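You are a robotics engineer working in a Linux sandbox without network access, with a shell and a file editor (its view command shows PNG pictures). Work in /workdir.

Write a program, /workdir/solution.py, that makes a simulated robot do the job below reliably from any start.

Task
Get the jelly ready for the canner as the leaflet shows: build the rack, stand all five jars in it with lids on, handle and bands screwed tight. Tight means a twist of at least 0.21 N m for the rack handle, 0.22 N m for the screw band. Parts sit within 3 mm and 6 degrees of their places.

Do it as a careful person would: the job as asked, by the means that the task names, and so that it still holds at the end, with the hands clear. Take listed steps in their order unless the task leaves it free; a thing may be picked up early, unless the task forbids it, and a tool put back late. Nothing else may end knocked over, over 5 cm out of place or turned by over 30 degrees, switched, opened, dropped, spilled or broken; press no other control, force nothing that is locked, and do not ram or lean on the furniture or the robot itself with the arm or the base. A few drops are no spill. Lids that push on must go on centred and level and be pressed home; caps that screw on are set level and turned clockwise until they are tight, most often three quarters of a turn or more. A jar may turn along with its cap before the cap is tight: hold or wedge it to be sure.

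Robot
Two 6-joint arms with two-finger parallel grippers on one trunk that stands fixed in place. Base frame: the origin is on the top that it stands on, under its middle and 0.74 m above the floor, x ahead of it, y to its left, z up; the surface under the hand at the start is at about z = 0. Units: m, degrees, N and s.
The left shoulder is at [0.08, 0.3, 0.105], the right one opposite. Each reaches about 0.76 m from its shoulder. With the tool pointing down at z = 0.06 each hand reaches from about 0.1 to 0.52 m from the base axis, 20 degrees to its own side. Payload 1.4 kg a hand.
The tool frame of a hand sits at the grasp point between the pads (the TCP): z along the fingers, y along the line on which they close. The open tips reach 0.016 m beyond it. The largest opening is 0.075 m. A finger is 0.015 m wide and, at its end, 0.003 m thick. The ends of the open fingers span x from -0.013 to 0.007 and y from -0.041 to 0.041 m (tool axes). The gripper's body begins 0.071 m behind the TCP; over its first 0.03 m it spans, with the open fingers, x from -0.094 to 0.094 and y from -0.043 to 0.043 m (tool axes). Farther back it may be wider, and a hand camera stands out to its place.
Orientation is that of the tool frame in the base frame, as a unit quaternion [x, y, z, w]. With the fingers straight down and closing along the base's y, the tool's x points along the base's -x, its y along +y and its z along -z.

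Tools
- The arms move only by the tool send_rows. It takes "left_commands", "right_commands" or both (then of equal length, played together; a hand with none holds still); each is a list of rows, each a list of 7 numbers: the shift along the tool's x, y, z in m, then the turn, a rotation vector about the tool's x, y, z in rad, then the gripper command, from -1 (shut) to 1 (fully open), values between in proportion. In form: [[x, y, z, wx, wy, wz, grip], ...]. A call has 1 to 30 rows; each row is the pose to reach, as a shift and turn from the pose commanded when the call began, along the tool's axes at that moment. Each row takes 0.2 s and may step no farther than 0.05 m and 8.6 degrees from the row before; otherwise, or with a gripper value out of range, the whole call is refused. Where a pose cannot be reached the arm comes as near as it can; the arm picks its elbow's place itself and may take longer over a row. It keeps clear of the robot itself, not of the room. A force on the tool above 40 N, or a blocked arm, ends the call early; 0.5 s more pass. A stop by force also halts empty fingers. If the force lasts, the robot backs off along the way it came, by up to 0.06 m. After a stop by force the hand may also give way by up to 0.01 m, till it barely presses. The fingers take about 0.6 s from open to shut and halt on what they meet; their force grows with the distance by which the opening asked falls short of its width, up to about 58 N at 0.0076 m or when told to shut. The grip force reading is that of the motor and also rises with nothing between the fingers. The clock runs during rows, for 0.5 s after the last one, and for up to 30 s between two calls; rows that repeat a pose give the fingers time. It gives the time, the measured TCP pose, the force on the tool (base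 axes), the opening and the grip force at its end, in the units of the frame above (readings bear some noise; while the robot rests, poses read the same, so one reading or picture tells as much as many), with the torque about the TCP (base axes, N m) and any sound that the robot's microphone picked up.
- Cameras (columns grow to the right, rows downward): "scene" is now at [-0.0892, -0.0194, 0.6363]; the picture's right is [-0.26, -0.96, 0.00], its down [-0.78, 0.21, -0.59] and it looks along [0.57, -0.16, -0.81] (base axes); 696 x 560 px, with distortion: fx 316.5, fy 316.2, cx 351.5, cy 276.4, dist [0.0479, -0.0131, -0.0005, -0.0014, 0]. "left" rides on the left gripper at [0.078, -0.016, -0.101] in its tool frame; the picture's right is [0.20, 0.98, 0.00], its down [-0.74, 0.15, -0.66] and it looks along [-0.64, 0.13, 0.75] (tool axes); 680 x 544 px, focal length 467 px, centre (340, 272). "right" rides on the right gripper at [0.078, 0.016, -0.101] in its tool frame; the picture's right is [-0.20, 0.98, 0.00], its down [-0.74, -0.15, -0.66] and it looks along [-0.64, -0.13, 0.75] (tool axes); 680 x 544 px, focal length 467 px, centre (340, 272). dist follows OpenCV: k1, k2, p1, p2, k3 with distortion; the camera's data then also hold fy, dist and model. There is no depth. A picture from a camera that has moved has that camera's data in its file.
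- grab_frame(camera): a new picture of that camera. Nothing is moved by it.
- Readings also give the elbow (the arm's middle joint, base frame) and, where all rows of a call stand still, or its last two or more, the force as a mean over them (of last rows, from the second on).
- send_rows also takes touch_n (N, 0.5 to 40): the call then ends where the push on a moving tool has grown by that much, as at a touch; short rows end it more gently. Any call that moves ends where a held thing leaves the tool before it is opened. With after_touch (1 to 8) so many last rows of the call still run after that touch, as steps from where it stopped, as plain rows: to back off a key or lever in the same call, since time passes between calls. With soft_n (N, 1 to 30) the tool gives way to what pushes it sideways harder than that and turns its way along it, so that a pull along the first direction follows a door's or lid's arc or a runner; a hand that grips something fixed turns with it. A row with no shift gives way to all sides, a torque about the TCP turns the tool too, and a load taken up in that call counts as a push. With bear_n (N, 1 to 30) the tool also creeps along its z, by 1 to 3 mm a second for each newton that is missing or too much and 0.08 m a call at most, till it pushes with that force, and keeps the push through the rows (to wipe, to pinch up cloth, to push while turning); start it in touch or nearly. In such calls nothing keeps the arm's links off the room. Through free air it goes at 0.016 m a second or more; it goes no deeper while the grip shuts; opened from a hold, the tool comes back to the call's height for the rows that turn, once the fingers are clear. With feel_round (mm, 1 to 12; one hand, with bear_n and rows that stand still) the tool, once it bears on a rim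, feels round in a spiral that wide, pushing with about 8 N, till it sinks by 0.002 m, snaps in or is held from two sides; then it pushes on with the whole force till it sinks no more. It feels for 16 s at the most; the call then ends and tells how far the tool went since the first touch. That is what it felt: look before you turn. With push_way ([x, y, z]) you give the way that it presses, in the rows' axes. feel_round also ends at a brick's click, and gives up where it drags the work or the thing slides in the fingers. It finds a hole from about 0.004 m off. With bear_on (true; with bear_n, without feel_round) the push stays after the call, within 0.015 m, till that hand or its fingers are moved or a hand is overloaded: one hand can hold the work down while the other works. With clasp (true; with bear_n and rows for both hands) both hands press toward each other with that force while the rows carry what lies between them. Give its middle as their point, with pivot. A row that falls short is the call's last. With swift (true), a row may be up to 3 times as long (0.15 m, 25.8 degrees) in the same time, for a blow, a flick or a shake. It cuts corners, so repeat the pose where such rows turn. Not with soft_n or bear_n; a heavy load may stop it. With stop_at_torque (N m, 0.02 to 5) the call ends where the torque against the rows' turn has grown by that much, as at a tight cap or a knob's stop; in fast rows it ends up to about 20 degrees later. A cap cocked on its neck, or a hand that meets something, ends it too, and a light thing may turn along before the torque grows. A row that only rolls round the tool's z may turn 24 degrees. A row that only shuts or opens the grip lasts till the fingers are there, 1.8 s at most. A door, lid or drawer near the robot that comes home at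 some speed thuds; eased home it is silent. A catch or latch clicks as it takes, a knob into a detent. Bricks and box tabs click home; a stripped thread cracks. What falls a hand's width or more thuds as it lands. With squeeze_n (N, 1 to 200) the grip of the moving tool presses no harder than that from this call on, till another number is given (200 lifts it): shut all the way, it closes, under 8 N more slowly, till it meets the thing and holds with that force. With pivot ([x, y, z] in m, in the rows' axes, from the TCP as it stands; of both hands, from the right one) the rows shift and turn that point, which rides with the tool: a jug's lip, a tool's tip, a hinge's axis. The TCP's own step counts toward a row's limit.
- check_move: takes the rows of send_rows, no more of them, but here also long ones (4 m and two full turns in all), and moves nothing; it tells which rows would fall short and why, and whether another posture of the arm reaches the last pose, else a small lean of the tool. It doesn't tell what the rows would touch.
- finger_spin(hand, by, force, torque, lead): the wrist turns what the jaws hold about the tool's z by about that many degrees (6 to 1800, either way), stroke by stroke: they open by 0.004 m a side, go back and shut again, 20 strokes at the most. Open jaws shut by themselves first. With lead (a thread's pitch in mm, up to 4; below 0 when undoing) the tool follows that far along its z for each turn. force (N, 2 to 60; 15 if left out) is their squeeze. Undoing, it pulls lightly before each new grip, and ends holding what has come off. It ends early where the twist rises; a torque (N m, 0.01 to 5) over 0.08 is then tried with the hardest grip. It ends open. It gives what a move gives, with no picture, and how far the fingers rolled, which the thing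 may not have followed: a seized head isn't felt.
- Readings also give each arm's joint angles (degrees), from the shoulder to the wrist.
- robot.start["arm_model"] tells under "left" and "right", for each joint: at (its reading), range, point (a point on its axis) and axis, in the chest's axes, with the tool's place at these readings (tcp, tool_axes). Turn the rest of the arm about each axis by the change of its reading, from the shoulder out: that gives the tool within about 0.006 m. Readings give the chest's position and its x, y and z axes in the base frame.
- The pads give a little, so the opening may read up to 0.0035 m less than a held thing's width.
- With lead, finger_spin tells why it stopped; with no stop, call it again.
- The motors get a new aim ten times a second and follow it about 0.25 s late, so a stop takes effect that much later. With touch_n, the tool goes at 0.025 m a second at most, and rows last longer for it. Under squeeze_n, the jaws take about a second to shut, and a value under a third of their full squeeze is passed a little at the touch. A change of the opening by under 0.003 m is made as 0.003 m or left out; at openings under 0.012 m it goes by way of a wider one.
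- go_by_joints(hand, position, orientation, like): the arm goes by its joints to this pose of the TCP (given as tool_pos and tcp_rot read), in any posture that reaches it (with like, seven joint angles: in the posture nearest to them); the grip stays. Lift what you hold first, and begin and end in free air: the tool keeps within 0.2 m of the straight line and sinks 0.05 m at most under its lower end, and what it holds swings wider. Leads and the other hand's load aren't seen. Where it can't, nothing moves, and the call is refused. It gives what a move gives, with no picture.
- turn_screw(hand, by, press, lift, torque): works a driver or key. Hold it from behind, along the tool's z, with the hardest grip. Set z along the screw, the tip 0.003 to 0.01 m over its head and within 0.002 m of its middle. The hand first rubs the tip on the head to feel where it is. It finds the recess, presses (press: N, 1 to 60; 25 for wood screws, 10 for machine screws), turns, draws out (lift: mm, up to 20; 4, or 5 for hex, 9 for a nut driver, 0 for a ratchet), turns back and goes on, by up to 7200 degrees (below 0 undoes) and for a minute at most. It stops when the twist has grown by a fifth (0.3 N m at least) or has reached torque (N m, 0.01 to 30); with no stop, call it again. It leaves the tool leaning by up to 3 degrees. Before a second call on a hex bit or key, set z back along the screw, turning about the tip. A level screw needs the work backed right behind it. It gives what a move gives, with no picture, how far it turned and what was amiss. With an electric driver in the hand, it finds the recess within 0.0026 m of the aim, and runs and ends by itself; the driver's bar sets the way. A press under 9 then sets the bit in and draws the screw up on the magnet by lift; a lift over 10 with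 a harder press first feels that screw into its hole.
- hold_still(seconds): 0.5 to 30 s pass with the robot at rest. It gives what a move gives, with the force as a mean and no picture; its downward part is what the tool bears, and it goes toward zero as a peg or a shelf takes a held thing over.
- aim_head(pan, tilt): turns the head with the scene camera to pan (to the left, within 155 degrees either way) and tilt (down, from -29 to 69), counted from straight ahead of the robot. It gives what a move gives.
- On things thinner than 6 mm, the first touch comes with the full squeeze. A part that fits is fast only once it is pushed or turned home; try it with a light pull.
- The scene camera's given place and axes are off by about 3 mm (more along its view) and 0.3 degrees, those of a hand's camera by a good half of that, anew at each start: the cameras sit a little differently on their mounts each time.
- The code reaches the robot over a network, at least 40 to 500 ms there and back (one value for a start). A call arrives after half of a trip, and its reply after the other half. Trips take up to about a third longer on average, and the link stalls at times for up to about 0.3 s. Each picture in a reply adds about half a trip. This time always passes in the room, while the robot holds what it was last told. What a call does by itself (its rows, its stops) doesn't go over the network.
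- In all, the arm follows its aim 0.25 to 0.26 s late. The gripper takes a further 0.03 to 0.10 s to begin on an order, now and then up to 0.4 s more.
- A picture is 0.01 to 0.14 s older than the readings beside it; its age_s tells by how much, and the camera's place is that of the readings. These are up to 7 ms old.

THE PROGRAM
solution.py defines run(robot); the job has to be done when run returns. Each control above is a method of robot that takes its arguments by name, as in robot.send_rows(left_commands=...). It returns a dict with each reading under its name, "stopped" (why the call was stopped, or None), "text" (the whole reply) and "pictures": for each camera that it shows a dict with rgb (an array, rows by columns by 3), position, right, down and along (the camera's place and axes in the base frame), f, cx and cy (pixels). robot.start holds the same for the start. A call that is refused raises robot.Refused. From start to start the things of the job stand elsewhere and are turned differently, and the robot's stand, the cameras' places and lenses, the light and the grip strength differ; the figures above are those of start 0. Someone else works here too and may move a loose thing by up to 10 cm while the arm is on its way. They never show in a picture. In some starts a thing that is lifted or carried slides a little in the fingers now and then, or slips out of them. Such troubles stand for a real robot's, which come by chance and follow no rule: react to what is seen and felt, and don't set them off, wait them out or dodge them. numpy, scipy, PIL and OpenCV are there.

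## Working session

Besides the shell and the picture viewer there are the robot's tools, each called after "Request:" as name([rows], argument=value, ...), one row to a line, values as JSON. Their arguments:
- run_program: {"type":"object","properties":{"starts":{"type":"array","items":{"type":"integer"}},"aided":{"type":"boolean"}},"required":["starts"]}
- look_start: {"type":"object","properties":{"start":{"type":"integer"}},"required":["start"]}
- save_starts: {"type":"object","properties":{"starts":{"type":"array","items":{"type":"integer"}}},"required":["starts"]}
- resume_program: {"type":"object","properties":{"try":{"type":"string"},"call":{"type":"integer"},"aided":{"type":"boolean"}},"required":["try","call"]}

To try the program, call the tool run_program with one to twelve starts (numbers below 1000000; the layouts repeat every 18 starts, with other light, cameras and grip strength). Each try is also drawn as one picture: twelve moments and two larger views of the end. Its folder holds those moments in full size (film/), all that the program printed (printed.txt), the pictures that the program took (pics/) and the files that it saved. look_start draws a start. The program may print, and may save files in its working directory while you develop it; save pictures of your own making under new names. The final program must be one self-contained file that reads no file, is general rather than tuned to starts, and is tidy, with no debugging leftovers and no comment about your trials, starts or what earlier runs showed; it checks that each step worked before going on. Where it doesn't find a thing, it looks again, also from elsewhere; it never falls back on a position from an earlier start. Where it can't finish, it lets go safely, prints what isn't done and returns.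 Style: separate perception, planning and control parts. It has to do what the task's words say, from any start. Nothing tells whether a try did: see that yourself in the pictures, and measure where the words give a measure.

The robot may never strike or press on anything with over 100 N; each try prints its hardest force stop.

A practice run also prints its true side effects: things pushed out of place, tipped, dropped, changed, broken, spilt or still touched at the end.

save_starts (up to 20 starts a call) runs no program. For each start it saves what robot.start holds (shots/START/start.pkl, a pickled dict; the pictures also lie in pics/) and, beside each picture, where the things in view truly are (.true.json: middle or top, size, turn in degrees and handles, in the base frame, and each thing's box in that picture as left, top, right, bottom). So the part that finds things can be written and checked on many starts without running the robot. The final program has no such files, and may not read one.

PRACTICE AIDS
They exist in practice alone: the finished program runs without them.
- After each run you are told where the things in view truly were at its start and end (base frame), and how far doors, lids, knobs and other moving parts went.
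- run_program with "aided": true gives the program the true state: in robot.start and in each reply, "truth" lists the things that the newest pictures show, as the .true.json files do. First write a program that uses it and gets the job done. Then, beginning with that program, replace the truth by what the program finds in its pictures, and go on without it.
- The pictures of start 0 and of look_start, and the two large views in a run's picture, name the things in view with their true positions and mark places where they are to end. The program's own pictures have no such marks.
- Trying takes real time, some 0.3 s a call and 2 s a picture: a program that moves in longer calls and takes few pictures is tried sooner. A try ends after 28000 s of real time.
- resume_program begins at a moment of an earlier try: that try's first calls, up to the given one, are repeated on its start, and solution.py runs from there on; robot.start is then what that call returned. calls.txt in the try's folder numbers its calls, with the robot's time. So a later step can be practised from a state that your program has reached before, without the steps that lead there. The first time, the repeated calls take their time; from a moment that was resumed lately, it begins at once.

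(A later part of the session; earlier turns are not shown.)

```bash
cd /workdir; ls; ls dev dev/src; wc -l dev/src/*; cat dev/build.sh
```

```text
__pycache__
dev
pics
runs
shots
solution.py
start0
tmp
dev:
a2.py
a3.py
a4.py
ana.py
build.sh
cal5.py
cal6.py
common.py
crop.py
dry.py
e1.py
e2.py
e3.py
e4.py
e5.py
e6.py
exp_base.py
fing.py
fitkin.py
geo.py
kin.py
lib.py
lint.py
mont.py
n.sh
scenes.py
spy.py
src
src_037
sv1.py
t1.py
t10.py
t10_.py
t11.py
t11_.py
t12.py
t12_.py
t13.py
t13_.py
t14.py
t14_.py
t15.py
t15_.py
t16.py
t16_.py
t2.py
t2_.py
t3.py
t3_.py
t4.py
t4_.py
t5.py
t5_.py
t6.py
t6_.py
t7.py
t7_.py
t8.py
t8_.py
t9.py
t9_.py
tb.py
tc.py
watch.py
x1.py

dev/src:
00_head.py
10_kin.py
20_view.py
21_fit.py
22_hand.py
23_parts.py
24_survey.py
25_world.py
26_close.py
30_room.py
31_plan.py
40_arm.py
41_hand.py
50_job.py
    17 dev/src/00_head.py
   157 dev/src/10_kin.py
   185 dev/src/20_view.py
   211 dev/src/21_fit.py
    38 dev/src/22_hand.py
   144 dev/src/23_parts.py
   104 dev/src/24_survey.py
   206 dev/src/25_world.py
   157 dev/src/26_close.py
   189 dev/src/30_room.py
   271 dev/src/31_plan.py
   240 dev/src/40_arm.py
   284 dev/src/41_hand.py
   337 dev/src/50_job.py
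  2540 total
#!/bin/bash
# build.sh [final | extra.py]
cd /workdir/dev
if [ "$1" = final ]; then cat src/*.py | grep -v '#dev$' > ../solution.py; else cat src/*.py watch.py $1 > ../solution.py; fi
python3 -m py_compile ../solution.py && python3 -m pyflakes ../solution.py 2>/dev/null | head -20
```

```bash
cd /workdir; cat dev/src/00_head* dev/src/10_kin* dev/src/20_view* dev/src/21_fit*
```

```text
import copy
import heapq
import itertools
from collections import Counter
from contextlib import contextmanager, suppress
from dataclasses import dataclass, replace
from functools import cache
from operator import itemgetter

import cv2
import numpy as np
from scipy.optimize import least_squares
from scipy.spatial import cKDTree
from scipy.spatial.transform import Rotation

first, second = itemgetter(0), itemgetter(1)

# ---------------------------------------------------------------------------
# Geometry and the arms' kinematics
# ---------------------------------------------------------------------------

UP = np.array([0.0, 0.0, 1.0])
SIDES = ('left', 'right')
BASES = {'left': np.array([0.06, 0.3, 0.0]), 'right': np.array([0.06, -0.3, 0.0])}
TOOL_DOWN = np.diag([-1.0, 1.0, -1.0])
JOINT_AXES = np.array([[0, 0, 1], [0, 1, 0], [0, 1, 0], [0, 1, 0], [-1, 0, 0], [0, 0, -1]], float)
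JOINT_POINTS = np.array([[0, 0, 0], [0.02, 0, 0.105], [0.02, 0, 0.369],
                         [0.265, 0, 0.429], [0.265, 0, 0.355], [0.265, 0, 0.355]])
FULL_OPENING = 0.075
HOME_TCP = np.array([0.221, 0, 0.1887])
JOINT_LOW = np.radians([-148, -88, -55, -178, -88, -118])
JOINT_HIGH = np.radians([148, 118, 85, -2, 88, 118])
LINK_MASSES = ((1, 1.47, (0.02, 0, 0.24)), (2, 1.0, (0.14, 0, 0.42)), (3, 0.47, (0.29, 0, 0.39)),
               (4, 0.4, (0.265, 0, 0.34)), (5, 0.75, (0.255, 0, 0.28)))


def opposite(side):
    return SIDES[side == 'left']


def unit(v):
    return np.asarray(v, float) / np.linalg.norm(v)


def distance(a, b):
    """The distance between two points as seen from above."""
    return np.hypot(a[0] - b[0], a[1] - b[1])


def wrap(angle):
    return (angle + np.pi) % (2 * np.pi) - np.pi


def bearing(v):
    return np.arctan2(v[1], v[0])


def heading(angle):
    return np.array([np.cos(angle), np.sin(angle), 0.0])


def rot(vector):
    return cv2.Rodrigues(np.asarray(vector, float))[0]


def rotvec(matrix):
    return Rotation.from_matrix(matrix).as_rotvec()


def pose(turn=None, place=(0, 0, 0)):
    matrix = np.eye(4)
    if turn is not None:
        matrix[:3, :3] = turn
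    matrix[:3, 3] = place
    return matrix


def inverse(frame):
    return pose(frame[:3, :3].T, -frame[:3, :3].T @ frame[:3, 3])


def apply(frame, points):
    return np.asarray(points, float) @ frame[:3, :3].T + frame[:3, 3]


def shifted(frame, shift):
    return pose(frame[:3, :3], frame[:3, 3] + shift)


def nudge(six):
    return pose(rot(six[3:6]), six[:3])


def gap(a, b):
    """Shift and turn, in base axes, that take frame a to frame b."""
    return np.r_[b[:3, 3] - a[:3, 3], rotvec(b[:3, :3] @ a[:3, :3].T)]


def blend(a, b, part):
    step = gap(a, b) * part
    return pose(rot(step[3:]) @ a[:3, :3], a[:3, 3] + step[:3])


def nearest_rotation(columns):
    u, _, v = np.linalg.svd(np.column_stack(columns))
    return u @ v


def link_frames(side, q):
    frame, frames = pose(place=BASES[side]), []
    for axis, point, angle in zip(JOINT_AXES, JOINT_POINTS, q):
        turn = rot(axis * angle)
        frame = frame @ pose(turn, point - turn @ point)
        frames.append(frame)
    return frames


def forward(side, q):
    return link_frames(side, q)[-1] @ pose(TOOL_DOWN, HOME_TCP)


def joint_lines(frames):
    axes = np.array([f[:3, :3] @ axis for f, axis in zip(frames, JOINT_AXES)])
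    points = np.array([apply(f, point) for f, point in zip(frames, JOINT_POINTS)])
    return axes, points


def jacobian(side, q):
    frames = link_frames(side, q)
    axes, points = joint_lines(frames)
    return np.vstack([np.cross(axes, apply(frames[-1], HOME_TCP) - points).T, axes.T])


def gravity_torques(q):
    frames = link_frames('left', q)
    axes, points = joint_lines(frames)
    torques = np.zeros(6)
    for link, mass, centre in LINK_MASSES:
        arm = apply(frames[link], centre) - points
        torques[:link + 1] += 9.81 * mass * (axes[:, 1] * arm[:, 0] - axes[:, 0] * arm[:, 1])[:link + 1]
    return torques


def solve_joints(side, tool):
    """The joint angles that give this tool pose, or None beyond the arm's length."""
    wrist = apply(tool, (-0.044, 0, -0.1663)) - BASES[side]
    swing = bearing(wrist)
    m = rot((0, 0, -swing)) @ tool[:3, :3] @ TOOL_DOWN
    pitch = np.arctan2(m[0, 2], m[2, 2])
    out = np.hypot(wrist[0], wrist[1]) + 0.074 * np.sin(pitch) - 0.02
    high = wrist[2] + 0.074 * np.cos(pitch) - 0.105
    upper, fore = 0.264, np.hypot(0.245, 0.06)
    cosine = (out ** 2 + high ** 2 - upper ** 2 - fore ** 2) / (2 * upper * fore)
    if abs(cosine) > 1:
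        return None
    bend = np.arccos(cosine)
    shoulder = np.arctan2(out, high) - np.arctan2(fore * np.sin(bend), upper + fore * cosine)
    elbow = bend - np.arctan2(0.245, 0.06)
    return np.array([swing, shoulder, elbow, pitch - shoulder - elbow,
                     np.arcsin(np.clip(m[1, 2], -1, 1)), -np.arctan2(m[1, 0], m[1, 1])])


def tool_pose(place, yaw, lean=0.0):
    """Fingers down with the camera looking along yaw, then tipped that way by lean."""
    return pose(rot((0, 0, yaw)) @ rot((0, -lean, 0)) @ TOOL_DOWN, place)


def camera_mount(side):
    s = 1 if side == 'right' else -1
    turn = nearest_rotation([(-0.203 * s, 0.9792, 0), (-0.7385, -0.1535 * s, -0.6567),
                             (-0.643, -0.133 * s, 0.7542)])
    return pose(turn, (0.0778, 0.0161 * s, -0.1013))


# ---------------------------------------------------------------------------
# Perception: pictures and the rack plate
# ---------------------------------------------------------------------------

PLATE_RADIUS, PLATE_TOP = 0.104, 0.006
PLATE_HOLES = np.array([radius * heading(2 * np.pi * k / count)
                        for radius, count in ((0.028, 10), (0.048, 15), (0.068, 20), (0.088, 25))
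                        for k in range(count)])


class View:
    """An undistorted picture with its camera's pose and the part of it that the robot hides."""

    def __init__(self, picture, frame=None):
        self.rgb = np.ascontiguousarray(picture['rgb'])
        self.focal = picture['f']
        self.centre = np.array([picture['cx'], picture['cy']]) - 0.5
        self.matrix = np.array([[self.focal, 0, self.centre[0]], [0, self.focal, self.centre[1]], [0, 0, 1]])
        self.hidden = np.zeros(self.rgb.shape[:2], np.uint8)
        if 'dist' in picture:
            lens = self.matrix.copy()
            lens[1, 1] = picture['fy']
            self.rgb, shown = (cv2.undistort(image, lens, np.array(picture['dist'], float), None, self.matrix)
                               for image in (self.rgb, 255 - self.hidden))
            self.hidden = cv2.dilate((shown < 255).view(np.uint8), np.ones((5, 5)))
        self.told = pose(nearest_rotation([picture[k] for k in ('right', 'down', 'along')]), picture['position'])
        self.frame = self.told if frame is None else frame
        self.tensor = None

    @property
    def eye(self):
        return self.frame[:3, 3]

    def slopes(self):
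        """The colour structure tensor (xx, xy, yy) of the picture's log tones."""
        if self.tensor is None:
            tone = np.log(cv2.GaussianBlur(self.rgb.astype(np.float32), (0, 0), 0.7) + 30)
            du, dv = (cv2.Sobel(tone, cv2.CV_32F, *order) / 4 for order in ((1, 0), (0, 1)))
            self.tensor = np.dstack([(du * du).sum(2), (du * dv).sum(2), (dv * dv).sum(2)])
        return self.tensor

    def project(self, points):
        local = (np.asarray(points, float) - self.eye) @ self.frame[:3, :3]
        return local[..., :2] / np.maximum(local[..., 2:], 1e-3) * self.focal + self.centre

    def rays(self, pixels):
        flat = (np.asarray(pixels, float) - self.centre) / self.focal
        return np.concatenate([flat, np.ones(flat.shape[:-1] + (1,))], -1) @ self.frame[:3, :3].T

    def on_level(self, pixels, height):
        rays = self.rays(pixels)
        return self.eye + rays * (height - self.eye[2]) / np.minimum(rays[..., 2:], -1e-3)

    def shows(self, pixels, border=3):
        rows, columns = self.hidden.shape
        u, v = pixels[..., 0], pixels[..., 1]
        inside = (u > border) & (v > border) & (u < columns - 1 - border) & (v < rows - 1 - border)
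        return inside & (self.hidden[np.where(inside, v, 0).astype(int), np.where(inside, u, 0).astype(int)] == 0)

    def hide(self, corners, spare=3):
        """Masks the outline of a convex body."""
        ahead = corners[(corners - self.eye) @ self.frame[:3, 2] > 0.004]
        if len(ahead) > 2:
            hull = cv2.convexHull(np.clip(self.project(ahead), -9000, 9000).round().astype(np.int32))
            cv2.fillConvexPoly(self.hidden, hull, 1)
            cv2.polylines(self.hidden, [hull], True, 1, 2 * spare + 1)


def sample(image, pixels):
    grid = np.asarray(pixels, np.float32).reshape(-1, pixels.shape[-2], 2)
    values = cv2.remap(image, grid, None, cv2.INTER_LINEAR, borderMode=cv2.BORDER_REPLICATE)
    return values.reshape(pixels.shape[:-1] + image.shape[2:])


def dark_spots(view):
    """Centres of small dark grey ellipses, in pixels."""
    grey = cv2.GaussianBlur(view.rgb.astype(np.float32).mean(2), (0, 0), 0.8)
    ground = cv2.morphologyEx(grey, cv2.MORPH_CLOSE, cv2.getStructuringElement(cv2.MORPH_ELLIPSE, (31, 31)))
    count, labels, boxes, centres = cv2.connectedComponentsWithStats((grey < 0.8 * ground).astype(np.uint8))
    spots = []
    for label in range(1, count):
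        left, top, wide, high, area = boxes[label]
        if not 14 < area < 700:
            continue
        patch = labels[top:top + high, left:left + wide] == label
        thin, long = np.linalg.eigvalsh(np.cov(np.nonzero(patch)))
        colour = view.rgb[top:top + high, left:left + wide][patch].mean(0)
        if long < 8 * thin and area > 3.8 * np.pi * np.sqrt(thin * long) and np.ptp(colour) < 0.3 * colour.max():
            spots.append(centres[label])
    spots = np.reshape(spots, (-1, 2))
    return spots[view.shows(spots, 8)]


def grow_hole_match(seen, placed, seed):
    """Extends a match of two holes to all seen ones. Returns which fit, and their holes."""
    holes = cKDTree(PLATE_HOLES[:, :2])
    for reach in (0.04, 0.06, 0.09, 0.3, 0.3):
        miss, index = holes.query(placed)
        use = (miss < 0.004) & (np.linalg.norm(seen - seen[seed], axis=1) < reach)
        if use.sum() < 6:
            return np.zeros(len(seen), bool), index
        if reach < 0.05:
            spread = np.c_[seen, np.ones(len(seen))]
            placed = spread @ np.linalg.lstsq(spread[use], PLATE_HOLES[index[use], :2], rcond=None)[0]
        elif (mapping := cv2.findHomography(seen[use], PLATE_HOLES[index[use], :2])[0]) is not None:
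            placed = cv2.perspectiveTransform(seen[None], mapping)[0]
    miss, index = holes.query(placed)
    return miss < 0.0008, index


def match_holes(seen):
    """Pairs spots, given on the plate's level, with the hole pattern."""
    near, holes = cKDTree(seen), cKDTree(PLATE_HOLES[:, :2])
    spots, pattern = seen @ (1, 1j), PLATE_HOLES[:, :2] @ (1, 1j)
    one_fifth = np.flatnonzero((np.angle(pattern) + 0.01) % (2 * np.pi) < 0.4 * np.pi)
    best = np.zeros(len(seen), bool), None
    for a in np.argsort(near.query(seen, 7)[0].sum(1))[:4]:
        b = near.query(seen[a], 2)[1][1]
        for i in one_fifth:
            for j in holes.query(PLATE_HOLES[i, :2], 7)[1][1:]:
                scale = (pattern[j] - pattern[i]) / (spots[b] - spots[a])
                if 0.75 < abs(scale) < 1.3:
                    placed = (spots - spots[a]) * scale + pattern[i]
                    match = grow_hole_match(seen, np.c_[placed.real, placed.imag], a)
                    best = max(best, match, key=lambda m: m[0].sum())
        if best[0].sum() > 0.8 * len(seen):
            break
    return best


def sight_plate(view, middle):
    """The plate's pose in the camera's frame and the number of holes seen, or None."""
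    spots = dark_spots(view)
    seen = view.on_level(spots, PLATE_TOP)[:, :2]
    near = np.linalg.norm(seen - middle[:2], axis=1) < 0.15
    if near.sum() < 16:
        return None
    fits, index = match_holes(seen[near])
    if fits.sum() < max(16, 0.55 * near.sum()):
        return None
    holes, spots = PLATE_HOLES[index[fits]], spots[near][fits]
    _, turn, place = cv2.solvePnP(holes, spots, view.matrix, None, flags=cv2.SOLVEPNP_IPPE)
    turn, place = cv2.solvePnPRefineLM(holes, spots, view.matrix, None, turn, place)
    return pose(rot(turn.ravel()), place.ravel()), int(fits.sum())


def plate_pose(values):
    return pose(rot((0, 0, values[2])), (values[0], values[1], PLATE_TOP))


def fifths(a, b):
    """The turn, by whole fifths, that brings one pose of the plate nearest to another. Its holes repeat so."""
    return pose(rot(UP * 0.4 * np.pi * np.round(bearing((inverse(a) @ b)[:3, 0]) / (0.4 * np.pi))))


def calibrate(sightings, mounts, middle):
    """Fits both arms' models and the plate's pose to sightings of the plate, whose middle the head has seen.

    Returns the models, the plate's pose and each sighting's remaining error in m."""
    size = len(ArmModel.SPREAD)
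    torques = [gravity_torques(s['read']) for s in sightings]

    def seen_plate(models, s, torque):
        model = models[s['side']]
        return forward(s['side'], model.true_joints(s['read'], s['ways'], torque)) @ model.mount @ s['plate']

    def unpack(x):
        models = {side: ArmModel(side, mounts[side], x[k * size:(k + 1) * size]) for k, side in enumerate(SIDES)}
        return models, plate_pose(x[-3:])

    def errors(x):
        models, plate = unpack(x)
        seen = [seen_plate(models, sighting, torque) for sighting, torque in zip(sightings, torques)]
        return np.array([gap(plate @ fifths(plate, each), each) for each in seen])

    def residuals(x):
        return np.r_[(errors(x) / np.repeat([0.0004, 0.002], 3)).ravel(), x[:-3] / np.tile(ArmModel.SPREAD, 2),
                     (x[-3:-1] - middle[:2]) / 0.002]

    rough = seen_plate({side: ArmModel(side, mounts[side]) for side in SIDES}, sightings[0], torques[0])
    start = np.r_[np.zeros(2 * size), rough[:2, 3], bearing(rough[:3, 0])]
    x = least_squares(residuals, start, x_scale=np.r_[np.tile(ArmModel.SPREAD, 2), 0.01, 0.01, 0.04], max_nfev=8).x
    return *unpack(x), np.linalg.norm(errors(x)[:, :3], axis=1)


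# ---------------------------------------------------------------------------
# Perception: fitting a part's outline to a picture
# ---------------------------------------------------------------------------

EDGE_LEVEL = 0.12    # change of tone over two pixels that counts as half an edge


def ring(count):
    """Outward directions and tangents round a level circle."""
    angles = (np.arange(count) + 0.5) * 2 * np.pi / count
    out = np.c_[np.cos(angles), np.sin(angles), np.zeros(count)]
    return out, np.cross(UP, out)


def along_line(a, b, count):
    a, b = np.asarray(a, float), np.asarray(b, float)
    return a + (np.arange(count)[:, None] + 0.5) / count * (b - a), np.tile(unit(b - a), (count, 1))


class Lines:
    """A shape whose outline is the same straight edges from every side: (from, to, number of points)."""

    middle = np.zeros(3)

    def __init__(self, edges):
        self.traced = tuple(map(np.vstack, zip(*(along_line(*edge) for edge in edges))))

    def outline(self, eye):
        return self.traced


class Turned:
    """A part that is round about its z, with its origin in its foot. Sizes are (radius, height) in mm."""

    def __init__(self, solid, rims, walls=()):
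        self.rims = np.reshape(rims, (-1, 2)) / 1000
        self.walls = np.reshape(walls, (-1, 2, 2)) / 1000
        self.middle = np.mean(solid, 0) * (0, 0.001) @ [[0, 0, 0], UP]
        section = np.zeros((520, 160), np.uint8)
        both_halves = [(20 + 4 * (r if r > 0 else -5), 20 + 4 * z) for r, z in solid]
        cv2.fillPoly(section, [np.round(both_halves).astype(np.int32)], 1)
        self.section = cv2.erode(section, np.ones((3, 3), np.uint8))

    def contains(self, points):
        column = np.minimum(20.5 + 4000 * np.hypot(points[..., 0], points[..., 1]), 159).astype(int)
        return self.section[np.clip(20.5 + 4000 * points[..., 2], 0, 519).astype(int), column]

    def blocks(self, points, eye):
        """Whether the part itself stands between these points and the eye."""
        way = (eye - points) / np.linalg.norm(eye - points, axis=1, keepdims=True)
        return self.contains(points[:, None] + way[:, None] * np.geomspace(0.0008, 0.12, 60)[:, None]).any(1)

    def edges(self, eye):
        pieces = []
        for radius, height in self.rims:
            out, tangent = ring(int(14 + 1500 * radius))
            pieces.append((out * radius + height * UP, tangent))
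        for (r0, z0), (r1, z1) in self.walls:
            cosine = (r0 + (r1 - r0) / (z1 - z0) * (eye[2] - z0)) / max(np.hypot(eye[0], eye[1]), 1e-6)
            for turn in (-1, 1) if abs(cosine) < 1 else ():
                out = heading(bearing(eye) + turn * np.arccos(cosine))
                pieces.append(along_line(out * r0 + z0 * UP, out * r1 + z1 * UP, int(2 + 400 * abs(z1 - z0))))
        return pieces

    def outline(self, eye):
        """Points on the edges that show from the eye, and the edges' directions there."""
        points, tangents = map(np.vstack, zip(*self.edges(eye)))
        shown = ~self.blocks(points, eye)
        return points[shown], tangents[shown]


class Wheel(Turned):
    """A hub with wire rings round it."""

    def __init__(self, hub, ring_middles, ring_radius, wire_radius):
        super().__init__(*hub)
        self.ring_middles, self.ring_radius, self.wire_radius = ring_middles, ring_radius, wire_radius

    def edges(self, eye):
        pieces = super().edges(eye)
        out, tangent = ring(24)
        for middle in self.ring_middles:
            wire = middle + out * self.ring_radius
            across = np.cross(tangent, eye - wire)
            across *= self.wire_radius / np.linalg.norm(across, axis=1, keepdims=True)
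            pieces += [(wire + across, tangent), (wire - across, tangent)]
        return pieces


class Group:
    """Parts, each a shape and a pose, as one shape. Others may stand in the way without counting to it."""

    middle = np.zeros(3)

    def __init__(self, members, screens=()):
        self.members, self.screens = list(members), list(screens)

    def outline(self, eye):
        pieces = []
        for member in self.members:
            shape, frame = member
            points, tangents = shape.outline(apply(inverse(frame), eye))
            points, tangents = apply(frame, points), tangents @ frame[:3, :3].T
            for other in self.members + self.screens:
                if other is not member and len(points):
                    shown = ~other[0].blocks(apply(inverse(other[1]), points), apply(inverse(other[1]), eye))
                    points, tangents = points[shown], tangents[shown]
            pieces.append((points, tangents))
        return tuple(map(np.vstack, zip(*pieces)))


def trace(view, shape, frame):
    """The outline of a shape where the picture shows it: base-frame points, pixels and pixel normals."""
    points, tangents = shape.outline(apply(inverse(frame), view.eye))
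    points, tangents = apply(frame, points), tangents @ frame[:3, :3].T
    pixels = view.project(points)
    way = view.project(points + 1e-4 * tangents) - pixels
    normals = way[:, ::-1] * (1, -1) / np.maximum(np.linalg.norm(way, axis=1, keepdims=True), 1e-9)
    shown = view.shows(pixels)
    return points[shown], pixels[shown], normals[shown]


def point_weights(view, points, pixels):
    """Lets outline points count for less where they crowd together, as on a rim that is seen edge on."""
    apart = 0.0014 * view.focal / np.linalg.norm(points.mean(0) - view.eye)
    return 1 / cKDTree(pixels).query_ball_point(pixels, apart, return_length=True)


def edge_strength(view, pixels, normals):
    """How plainly an edge runs through each pixel across its normal, from 0 to 1."""
    xx, xy, yy = np.moveaxis(sample(view.slopes(), pixels), -1, 0)
    across = np.abs(xx * normals[..., 0] ** 2 + 2 * xy * normals[..., 0] * normals[..., 1] + yy * normals[..., 1] ** 2)
    plain = np.maximum(np.sqrt(across) - np.sqrt(np.abs(xx + yy - across)), 0)
    return plain / (plain + EDGE_LEVEL)


def nearest_edges(view, pixels, normals, reach):
    """For each pixel, the distance along its normal to the likeliest edge, and that edge's strength."""
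    steps = np.arange(-np.ceil(2 * reach) - 1, np.ceil(2 * reach) + 2) / 2
    line = pixels[:, None] + normals[:, None] * steps[:, None]
    sideways = normals[:, None, ::-1] * (1.3, -1.3)
    strength = sum(edge_strength(view, line + k * sideways, normals[:, None]) for k in (-1, 0, 1)) / 3
    before, peak, after = strength[:, :-2], strength[:, 1:-1], strength[:, 2:]
    merit = np.where((peak > before) & (peak >= after), peak, 0) * np.exp(-(steps[1:-1] / reach) ** 2)
    best = np.arange(len(pixels)), merit.argmax(1)
    bend = np.minimum(before[best] - 2 * peak[best] + after[best], -1e-6)
    distance = steps[1:-1][best[1]] + np.clip(0.25 * (before[best] - after[best]) / bend, -0.25, 0.25)
    return distance, np.where(merit[best] > 0, peak[best], 0)


def best_shifts(view, pixels, normals, weights, reach, count):
    """The shifts of an outline in the picture, within reach, that lay it on most edges."""
    steps = np.arange(-reach, reach + 1, 1.5)
    shifts = np.stack(np.meshgrid(steps, steps), -1).reshape(-1, 2)
    thin = slice(None, None, len(pixels) // 120 + 1)
    score = (edge_strength(view, shifts[:, None] + pixels[thin], normals[thin]) @ weights[thin]).reshape(len(steps), -1)
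    score = cv2.GaussianBlur(score.astype(np.float32), (0, 0), 0.8)
    peaks = np.flatnonzero(score == cv2.dilate(score, np.ones((5, 5), np.uint8)))
    return shifts[peaks[np.argsort(-score.ravel()[peaks])[:count]]]


def settle_outline(view, shape, frame, guess, spread, axes, reaches):
    """Draws the outline onto the nearest edges, held near the guess by the spread of each motion."""
    to_base = np.kron(np.eye(2), axes)
    for reach in reaches:
        points, pixels, normals = trace(view, shape, frame)
        if len(points) < 12:
            break
        distance, strength = nearest_edges(view, pixels, normals, reach)
        strength *= point_weights(view, points, pixels)
        pivot, held = apply(frame, shape.middle), apply(guess, shape.middle)
        slope = np.stack([np.sum((view.project(points + 1e-5 * a) - pixels) * normals, 1) for a in np.eye(3)], 1) * 1e5
        rates = np.c_[slope, np.cross(points - pivot, slope)] @ to_base * spread
        strayed = np.r_[pivot - held, gap(guess, frame)[3:]] @ to_base / spread
        step = np.zeros(6)
        for _ in range(5):
            weight = 0.4 * strength / (1 + ((distance - rates @ step) / (0.3 * reach)) ** 2) ** 2
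            step = np.linalg.solve((rates.T * weight) @ rates + np.eye(6), (rates.T * weight) @ distance - strayed)
        step = to_base @ (step * spread)
        frame = pose(rot(step[3:]), pivot + step[:3]) @ shifted(frame, -pivot)
    return frame


def support(view, shape, frame):
    """How well the picture bears out this pose, from 0 to 1."""
    points, pixels, normals = trace(view, shape, frame)
    if len(pixels) < 12:
        return 0.0
    distance, strength = nearest_edges(view, pixels, normals, 2)
    return float(np.average(np.minimum(strength / 0.4, 1) * np.exp(-(distance / 1.2) ** 2),
                            weights=point_weights(view, points, pixels)))


def fit_outline(view, shape, guesses, spread, search, axes=np.eye(3)):
    """The pose, within `search` m of one of the guesses, that fits the picture best, and its support."""
    best = guesses[0], 0.0
    for guess in guesses:
        points, pixels, normals = trace(view, shape, guess)
        if len(points) < 12:
            continue
        middle = apply(guess, shape.middle)
        scale = view.focal / ((middle - view.eye) @ view.frame[:3, 2])
        wide = axes * np.asarray(spread[:3]) ** 2 @ axes.T
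        rates = np.stack([view.project(middle + 1e-4 * a) - view.project(middle) for a in np.eye(3)], 1) * 1e4
        for shift in best_shifts(view, pixels, normals, point_weights(view, points, pixels), min(search * scale, 70), 3):
            start = shifted(guess, wide @ rates.T @ np.linalg.solve(rates @ wide @ rates.T, shift))
            frame = settle_outline(view, shape, start, guess, np.asarray(spread), axes, (5, 4, 3, 2.5, 2, 2))
            best = max(best, (frame, support(view, shape, frame)), key=second)
    return best
```

```bash
cd /workdir; cat dev/src/22_hand* dev/src/23_parts* dev/src/24_survey*
```

```text
# ---------------------------------------------------------------------------
# Perception: the hand in its own camera
# ---------------------------------------------------------------------------

# The hand's build in tool axes, in mm. A finger's y counts outward from its pad.
FINGER_EDGE = np.array([(9.8, 30.7, -50.7), (6, 7.4, -12.1), (5.8, 2.6, 15.8), (5.3, 0, 15.4),
                        (-5.4, 0.1, 15.4), (-17.9, 0.1, 1.5), (-49.2, 2.2, -33.2)]) / 1000
FINGER_LEVELS = np.array([(15.5, -5.5, 5.7, 2.6), (1.5, -18, 6, 6.5), (-12, -30, 6.3, 10.5), (-33, -50, 7, 17),
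                          (-45, -68, 7, 21), (-50, -91, 7, 23), (-66, -91, 7, 23)]) / 1000    # z, x from, x to, thickness
PALM = np.array([(x, y, z) for x in (-94, 6) for y in (-43, 43) for z in (-62, -86)]) / 1000


def finger_slices(width):
    """For each finger, its cross sections from tip to root as four corners each."""
    return np.array([[[(x, sign * (width / 2 + y), z) for x, y in ((low, 0), (high, 0), (high, thick), (low, thick))]
                      for z, low, high, thick in FINGER_LEVELS] for sign in (-1, 1)])


def hide_hand(view, tool, width):
    for finger in finger_slices(width):
        for piece in zip(finger, finger[1:]):
            view.hide(apply(tool, np.vstack(piece)))
    view.hide(apply(tool, PALM * (1, 1.8, 1)))


def find_mount(side, views):
    """Where a hand's camera truly sits, from the open fingers in pictures with differing backgrounds."""
    mount = camera_mount(side)
    view = copy.copy(views[0])
    view.frame, view.hidden = mount, np.zeros_like(view.hidden)
    view.tensor = np.median([other.slopes() for other in views], 0)
    guesses = [pose(place=mount[:3, 2] * depth) for depth in (-0.004, 0, 0.004)]
    fingers = [(FINGER_EDGE + (0, FULL_OPENING / 2, 0)) * (1, sign, 1) for sign in (-1, 1)]
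    edges = Lines(edge for corners in fingers for edge in zip(corners, corners[1:], (12, 14, 3, 6, 10, 12)))
    frame, fit = fit_outline(view, edges, guesses, np.full(6, 0.003), 0.005)
    return inverse(frame) @ mount if fit > 0.55 else None


# ---------------------------------------------------------------------------
# The parts
# ---------------------------------------------------------------------------

LEANS = (-30, -20, -10, 0, 10, 20, 30, 40)
STEEP_LEANS = (-90, -75, -60, -52, -45, -38, 45, 52, 60, 75, 90)
CROSS_LEANS = (-120, -105, -90, -75, -60, 75, 90, 105, 120)


@dataclass(frozen=True)
class Grip:
    """A way to hold a part between the pads."""

    height: float           # of the gripped spot over the part's foot
    width: float
    depth: float = 0.008    # how far beyond the TCP that spot lies
    squeeze: float = 25
    leans: tuple = LEANS    # angles in degrees that the hand may make with the part's axis
    play: float = 0.016     # how much wider the fingers open to pass it

    @property
    def opening(self):
        return self.width + self.play


@dataclass(eq=False)
class Kind:
    """What is known of a sort of part. Heights count from its foot."""

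    name: str
    shape: Turned
    hull: list              # cylinders (radius, from, to) that enclose it
    marks: list             # spots (colour, point, size) by which it shows from afar
    least: tuple            # how well those marks and its outline have to show
    rests: list             # poses in which it may lie on a level top
    seat: float             # height of its foot in the finished rack
    entry: float            # height of its foot where it begins to go into that seat
    grips: list             # the first is the one by which it is put there
    count: int = 1
    falls: tuple = ()       # further poses in which it may lie once it has been dropped
    slack: float = 0.0003   # how far off its seat's axis it may be as it goes in
    folds: int = 36         # turns about its z that leave it the same
    weight: float = 0.1
    tilt: float = 0.45      # how far it may be tipped on its way
    seat_leans: tuple = (-30, 40)    # how far the hand may lean, in degrees, and still see it go in


def lying(middle, height, headings, slope=0.0):
    """Poses on the side, with the point `middle` of the axis over the origin at that height."""
    return [pose(rot(UP * np.radians(angle)) @ rot((0, np.pi / 2 - slope, 0)), height * UP) @ pose(place=-middle * UP)
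            for angle in headings]


RINGS = [0.0658 * heading(0.4 * np.pi * k) for k in range(5)]
STUD_TOP, PUCK_TOP, KNOB, BAND_ON_JAR = 0.053, 0.017, 0.099, 0.0513
JAR_BODY = [(0, 3.4), (23.2, 3.4), (23.2, 40.6), (17.45, 47.7)]
JAR_RIMS = [(23.2, 3.4), (23.2, 40.6), (26, 2.2)]
JAR_WALLS = [[(23.2, 3.4), (23.2, 40.6)], [(26, 1), (26, 40.6)], [(23.2, 40.6), (17.45, 47.7)]]
LIDDED_JAR = Turned(JAR_BODY + [(17.45, 62), (22, 62), (22, 63.3), (0, 63.3)],
                    JAR_RIMS + [(22, 62), (22, 63.3), (8, 63.3)], JAR_WALLS)
GLASS = Turned(JAR_BODY + [(0, 47.7)], JAR_RIMS, JAR_WALLS)
PLATE = Turned([(0, 0), (30, 0), (30, 6), (0, 6)], [(104, 6)])

SPACER = Kind(
    'spacer', Turned([(4.35, 0), (10, 0), (10, 26), (4.35, 26)],
                     [(9.3, 26), (5.05, 26), (10, 0.75), (5.05, 0)], [[(10, 1), (10, 25)]]),
    hull=[(0.01, 0, 0.026)], marks=[('steel', z * UP, 0.005) for z in (0.007, 0.019)], least=(0.25, 0.45),
    rests=[pose()] + lying(0.013, 0.01, range(0, 180, 20)), seat=0.006, entry=STUD_TOP,
    grips=[Grip(0.019, 0.02, squeeze=20, leans=LEANS + STEEP_LEANS)])
DIVIDER = Kind(
    'divider', Wheel(([(4.6, 0), (13, 0), (13, 14), (4.6, 14)], [(12.3, 14), (4.6, 14)], [[(13, 3), (13, 13)]]),
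                     [middle + 0.0019 * UP for middle in RINGS], 0.02945, 0.0016),
    hull=[(0.097, 0, 0.0035), (0.013, 0, 0.014)],
    marks=[('steel', middle + 0.0295 * out, 0.002) for middle in RINGS for out in ring(8)[0]], least=(0.025, 0.42),
    rests=[pose(rot(UP * np.radians(angle))) for angle in range(0, 72, 4)], seat=0.032, entry=STUD_TOP, folds=5,
    grips=[Grip(0.009, 0.025, 0.0115, 40)], weight=0.5)
HANDLE = Kind(
    'handle', Turned([(0, 0), (8.15, 0), (8.15, 10), (4.95, 14), (4.95, 86.3), (11, 86.3), (15.8, 90.4),
                      (15.8, 107.6), (11, 111.7), (0, 111.7)], [(8.15, 0), (15.8, 90.4), (15.8, 107.6), (11, 111.7)],
                     [[(8.15, 0), (8.15, 10)], [(4.95, 14), (4.95, 86.3)], [(15.8, 90.4), (15.8, 107.6)]]),
    hull=[(0.008, 0, 0.086), (0.016, 0.086, 0.112)],
    marks=[('knob', KNOB * UP, 0.008)] + [('steel', z * UP, 0.003) for z in np.arange(0.005, 0.08, 0.014)],
    least=(0.08, 0.52), rests=[pose()] + lying(KNOB, 0.0165, range(0, 360, 6), 0.085), seat=0.046, entry=STUD_TOP,
    grips=[Grip(KNOB, 0.0316, 0.003, 40, (15,) + LEANS + STEEP_LEANS)]
    + [Grip(height, 0.01, 0.011, 40, CROSS_LEANS, 0.012) for height in (0.055, 0.03)],
    weight=0.5, seat_leans=(-60, 20))
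JAR = Kind(
    'jar', Turned(JAR_BODY + [(17.45, 53.6), (0, 53.6)], JAR_RIMS + [(17.45, 53.6), (20.8, 61), (17.6, 61)], JAR_WALLS),
    hull=[(0.026, 0, 0.047), (0.022, 0.047, 0.062)],
    marks=[('jelly', 0.012 * UP, 0.012)] + [('red', z * UP, 0.012) for z in (0.005, 0.025, 0.05)], least=(0.25, 0.25),
    rests=[pose()], falls=lying(0.031, 0.026, range(0, 360, 20)), seat=0.006, entry=0.036, count=5, slack=0.0007,
    grips=[Grip(0.055, 0.042, leans=LEANS + STEEP_LEANS)], weight=1.3, tilt=0.2)
LID = Kind(
    'lid', Turned([(0, 0), (22, 0), (22, 1.3), (0, 1.3)], [(22, 1.3), (22, 0), (8, 1.3)]),
    hull=[(0.022, 0, 0.002)], marks=[('steel', np.zeros(3), 0.012)], least=(0.3, 0.6),
    rests=[pose(place=0.011 * UP)], falls=[pose(place=0.002 * UP)], seat=0.068, entry=0.07, count=5, slack=0.0004,
    grips=[Grip(0.0005, 0.044, 0.0122, 8)])
BAND = Kind(
    'band', Turned([(22.4, 0), (24.6, 0), (24.5, 12.8), (23.85, 13.5), (17.1, 13.5), (17.1, 12.5), (22.4, 12.5)],
                   [(23.85, 13.5), (17.1, 13.5), (24.6, 0.1), (24.25, 2.35), (22.4, 0)], [[(24.55, 3), (24.55, 12)]]),
    hull=[(0.0246, 0, 0.0135)], marks=[('gold', 0.021 * out + 0.012 * UP, 0.004) for out in ring(10)[0]],
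    least=(0.08, 0.45), rests=[pose()], seat=0.062, entry=0.0693, count=5,
    falls=[pose(rot((0, np.pi, 0)), 0.0135 * UP)] + lying(0.00675, 0.0246, range(0, 360, 20)),
    grips=[Grip(0.008, 0.0495, 0.009, leans=LEANS + (-135, -120, -90, -60, -45, 45, 60, 90, 120, 135))])
SEALED_JAR = replace(
    JAR, name='sealed jar',
    shape=Turned(JAR_BODY + [(17.45, 51.3), (24.6, 51.3), (24.5, 64.1), (23.85, 64.8), (0, 64.8)],
                 JAR_RIMS + [(23.85, 64.8), (17.1, 64.8), (24.6, 51.4), (24.25, 53.65)],
                 JAR_WALLS + [[(24.55, 54.3), (24.55, 63.3)]]),
    hull=[(0.026, 0, 0.065)], marks=[('red', z * UP, 0.012) for z in (0.008, 0.03)] + [('gold', 0.058 * UP, 0.012)],
    least=(0.1, 0.25), grips=[Grip(BAND_ON_JAR + 0.008, 0.0495, 0.009, 60, LEANS + STEEP_LEANS)], weight=1.4, tilt=0.45)
GLASS_GRIP = Grip(0.016, 0.052, 0.004, 60, play=0.023)
KINDS = (SPACER, DIVIDER, HANDLE, JAR, LID, BAND)    # in the leaflet's order


def hull_points(kind, frame):
    return apply(frame, np.vstack([ring(int(8 + 500 * radius))[0] * radius + z * UP for radius, low, high in kind.hull
                                   for z in np.linspace(low, high, int((high - low) / 0.012) + 2)]))


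@dataclass(eq=False)
class Part:
    kind: Kind
    frame: np.ndarray
    sure: bool = False    # seen from close by, or set down by a hand

    @property
    def middle(self):
        return apply(self.frame, self.kind.hull[-1][2] / 2 * UP)

    @property
    def upright(self):
        return abs(self.frame[2, 2]) > 0.7

    def near(self, others, reach):
        return any(distance(self.middle, other.middle) < reach for other in others)

    def columns(self):
        """The room that it takes, as columns for a map of heights."""
        slope = np.hypot(*self.frame[:2, 2])
        ends = [(apply(self.frame, [low * UP, high * UP]), radius) for radius, low, high in self.kind.hull]
        return [(axis, radius, axis[:, 2].max() + radius * slope) for axis, radius in ends]


# ---------------------------------------------------------------------------
# Perception: the table as the head camera shows it
# ---------------------------------------------------------------------------

# Log ratios of red and of blue to green, counted from those of the table's wood.
COLOURS = {'wood': (0.02, 0), 'mat': (-0.51, 0.16), 'steel': (-0.29, 0.36), 'jelly': (0.18, 0.3),
           'knob': (0.72, 0.28), 'gold': (-0.14, -0.25), 'cloth': (-0.8, 0.45)}
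MAT_TOP = 0.008
MAT_CORNERS = np.array([(-0.15, -0.136, 0), (0.15, -0.136, 0), (0.15, 0.136, 0), (-0.15, 0.136, 0)])
LEAFLET_CORNERS = np.array([(0.13, 0.209, 0.22), (0, 0.209, 0.003), (0, -0.209, 0.003), (0.13, -0.209, 0.22)])
MAT = Lines((MAT_CORNERS[k - 1], MAT_CORNERS[k], 40) for k in range(4))
LEAFLET = Lines((LEAFLET_CORNERS[k], LEAFLET_CORNERS[k + 1], 40) for k in range(3))
LEVEL = np.array([0.01, 0.01, 1e-4, 1e-4, 1e-4, 0.04])    # spread of a thing that can only slide and turn


class Overview:
    """A picture from the head, redrawn as plans of the table: one for each colour and height."""

    CELL = 0.0025
    GRID = np.stack(np.meshgrid(np.arange(-0.04, 0.72, CELL), np.arange(-0.85, 0.85, CELL), [0.0], indexing='ij'),
                    -1)[:, :, 0]

    def __init__(self, view):
        self.view = view
        tones = np.log(cv2.GaussianBlur(view.rgb.astype(np.float32), (0, 0), 0.6) + 4)
        chroma = tones[..., [0, 2]] - tones[..., 1:2]
        pixels = view.project(self.GRID[:240:4, 140:-140:4])
        table = sample(chroma, pixels)[view.shows(pixels)]
        wood = table[(table[:, 0] > 0.15) & (table[:, 1] < -0.15)]
        chroma -= np.median(wood, 0) if len(wood) > 20 else (0.3, -0.42)
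        likeness = np.array([np.exp(-np.sum((chroma - c) ** 2, -1) / 0.03) for c in COLOURS.values()], np.float32)
        self.shares = dict(zip(COLOURS, likeness / (likeness.sum(0) + 1e-3)))
        self.shares['red'] = self.shares['jelly'] + self.shares['knob']
        self.pixels = cache(lambda height: view.project(self.GRID + height * UP))

    def plan(self, colour, height, unseen=0.0):
        """How much of a colour shows at each spot of that height."""
        pixels = self.pixels(round(height, 3))
        return np.where(self.view.shows(pixels), sample(self.shares[colour], pixels), np.float32(unseen))

    def patch(self, colour, height, length, width, ahead=0.0):
        """A colour's mean share in a rectangle round each spot, or round a spot that lies farther ahead."""
        mean = cv2.blur(self.plan(colour, height, unseen=0.4), (round(width / self.CELL), round(length / self.CELL)))
        return np.roll(mean, -round(ahead / self.CELL), 0)

    def peaks(self, score, apart, count):
        """The cells of the highest scores that are not too near each other."""
        size = 2 * round(apart / self.CELL) + 1
        cells = np.argwhere((score == cv2.dilate(score, np.ones((size, size), np.uint8))) & (score > 0.01))
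        return [tuple(cell) for cell in cells[np.argsort(-score[tuple(cells.T)])[:count]]]

    def best_fits(self, shape, score, height, count):
        fits = [fit_outline(self.view, shape, [pose(place=self.GRID[cell] + height * UP)], LEVEL, 0.01)
                for cell in self.peaks(score, 0.08, count)]
        return [frame for frame, fit in sorted(fits, key=second, reverse=True) if fit > 0.35]

    def find_mats(self):
        score = self.patch('mat', MAT_TOP, 0.3, 0.27) - self.patch('mat', MAT_TOP, 0.34, 0.31)
        return self.best_fits(MAT, score * (score > 0.06), MAT_TOP, 2)

    def find_leaflet(self):
        score = (self.patch('steel', 0.017, 0.02, 0.42, 0.01) - self.patch('steel', 0, 0.02, 0.42, -0.01)
                 - 0.6 * self.patch('steel', 0.017, 0.02, 0.48, 0.01))
        score[-20:] = 0
        return self.best_fits(LEAFLET, score, 0, 1)

    def find_plate(self):
        score = self.patch('steel', PLATE_TOP, 0.17, 0.17) - 1.3 * self.patch('steel', PLATE_TOP, 0.27, 0.27)
        return self.best_fits(PLATE, score, 0, 3)[:1]

    def candidates(self, kind, rests, zone, count):
        """Poses within the zone at which a kind's marks show best, each with how well they do."""
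        @cache
        def contrast(colour, height, size):
            plan = self.plan(colour, height)
            near, far = (cv2.GaussianBlur(plan, (0, 0), sigma / self.CELL) for sigma in (0.7 * size, 2.5 * size))
            return near - 1.2 * far

        def score(rest):
            by_colour = {}
            for colour, point, size in kind.marks:
                x, y, z = apply(rest, point)
                plan, cells = contrast(colour, round(z + MAT_TOP / 2, 3), size), np.rint(np.divide((x, y), self.CELL))
                by_colour.setdefault(colour, []).append(np.roll(plan, -cells.astype(int), (0, 1)))
            means = np.maximum([np.mean(plans, 0) for plans in by_colour.values()], 0)
            return means.prod(0) ** (1 / len(means)) * zone

        scores = np.array([score(rest) for rest in rests])
        best = scores.max(0)
        return [(shifted(rests[scores[:, row, column].argmax()], self.GRID[row, column]), best[row, column])
                for row, column in self.peaks(best, 0.03, count)]


def hide_robot(view, arms):
    """Masks the mast, the arms and the plates that they stand on."""
    view.hide(tube_points((0, 0, -0.02), (0, 0, 0.06), 0.06))
    view.hide(tube_points((0, 0, 0), (-0.12, 0, 0.45), 0.028))
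    for arm in arms:
        view.hide(BASES[arm.side] + box_points((-0.04, -0.105, 0), (0.04, 0.105, 0.01), 1))
        for link, points in zip(link_frames(arm.side, arm.q), (COLUMN, UPPER_ARM, FOREARM, WRIST)):
            view.hide(apply(link, points))
        view.hide(apply(arm.tool, hand_points(arm.side, FULL_OPENING)))
```

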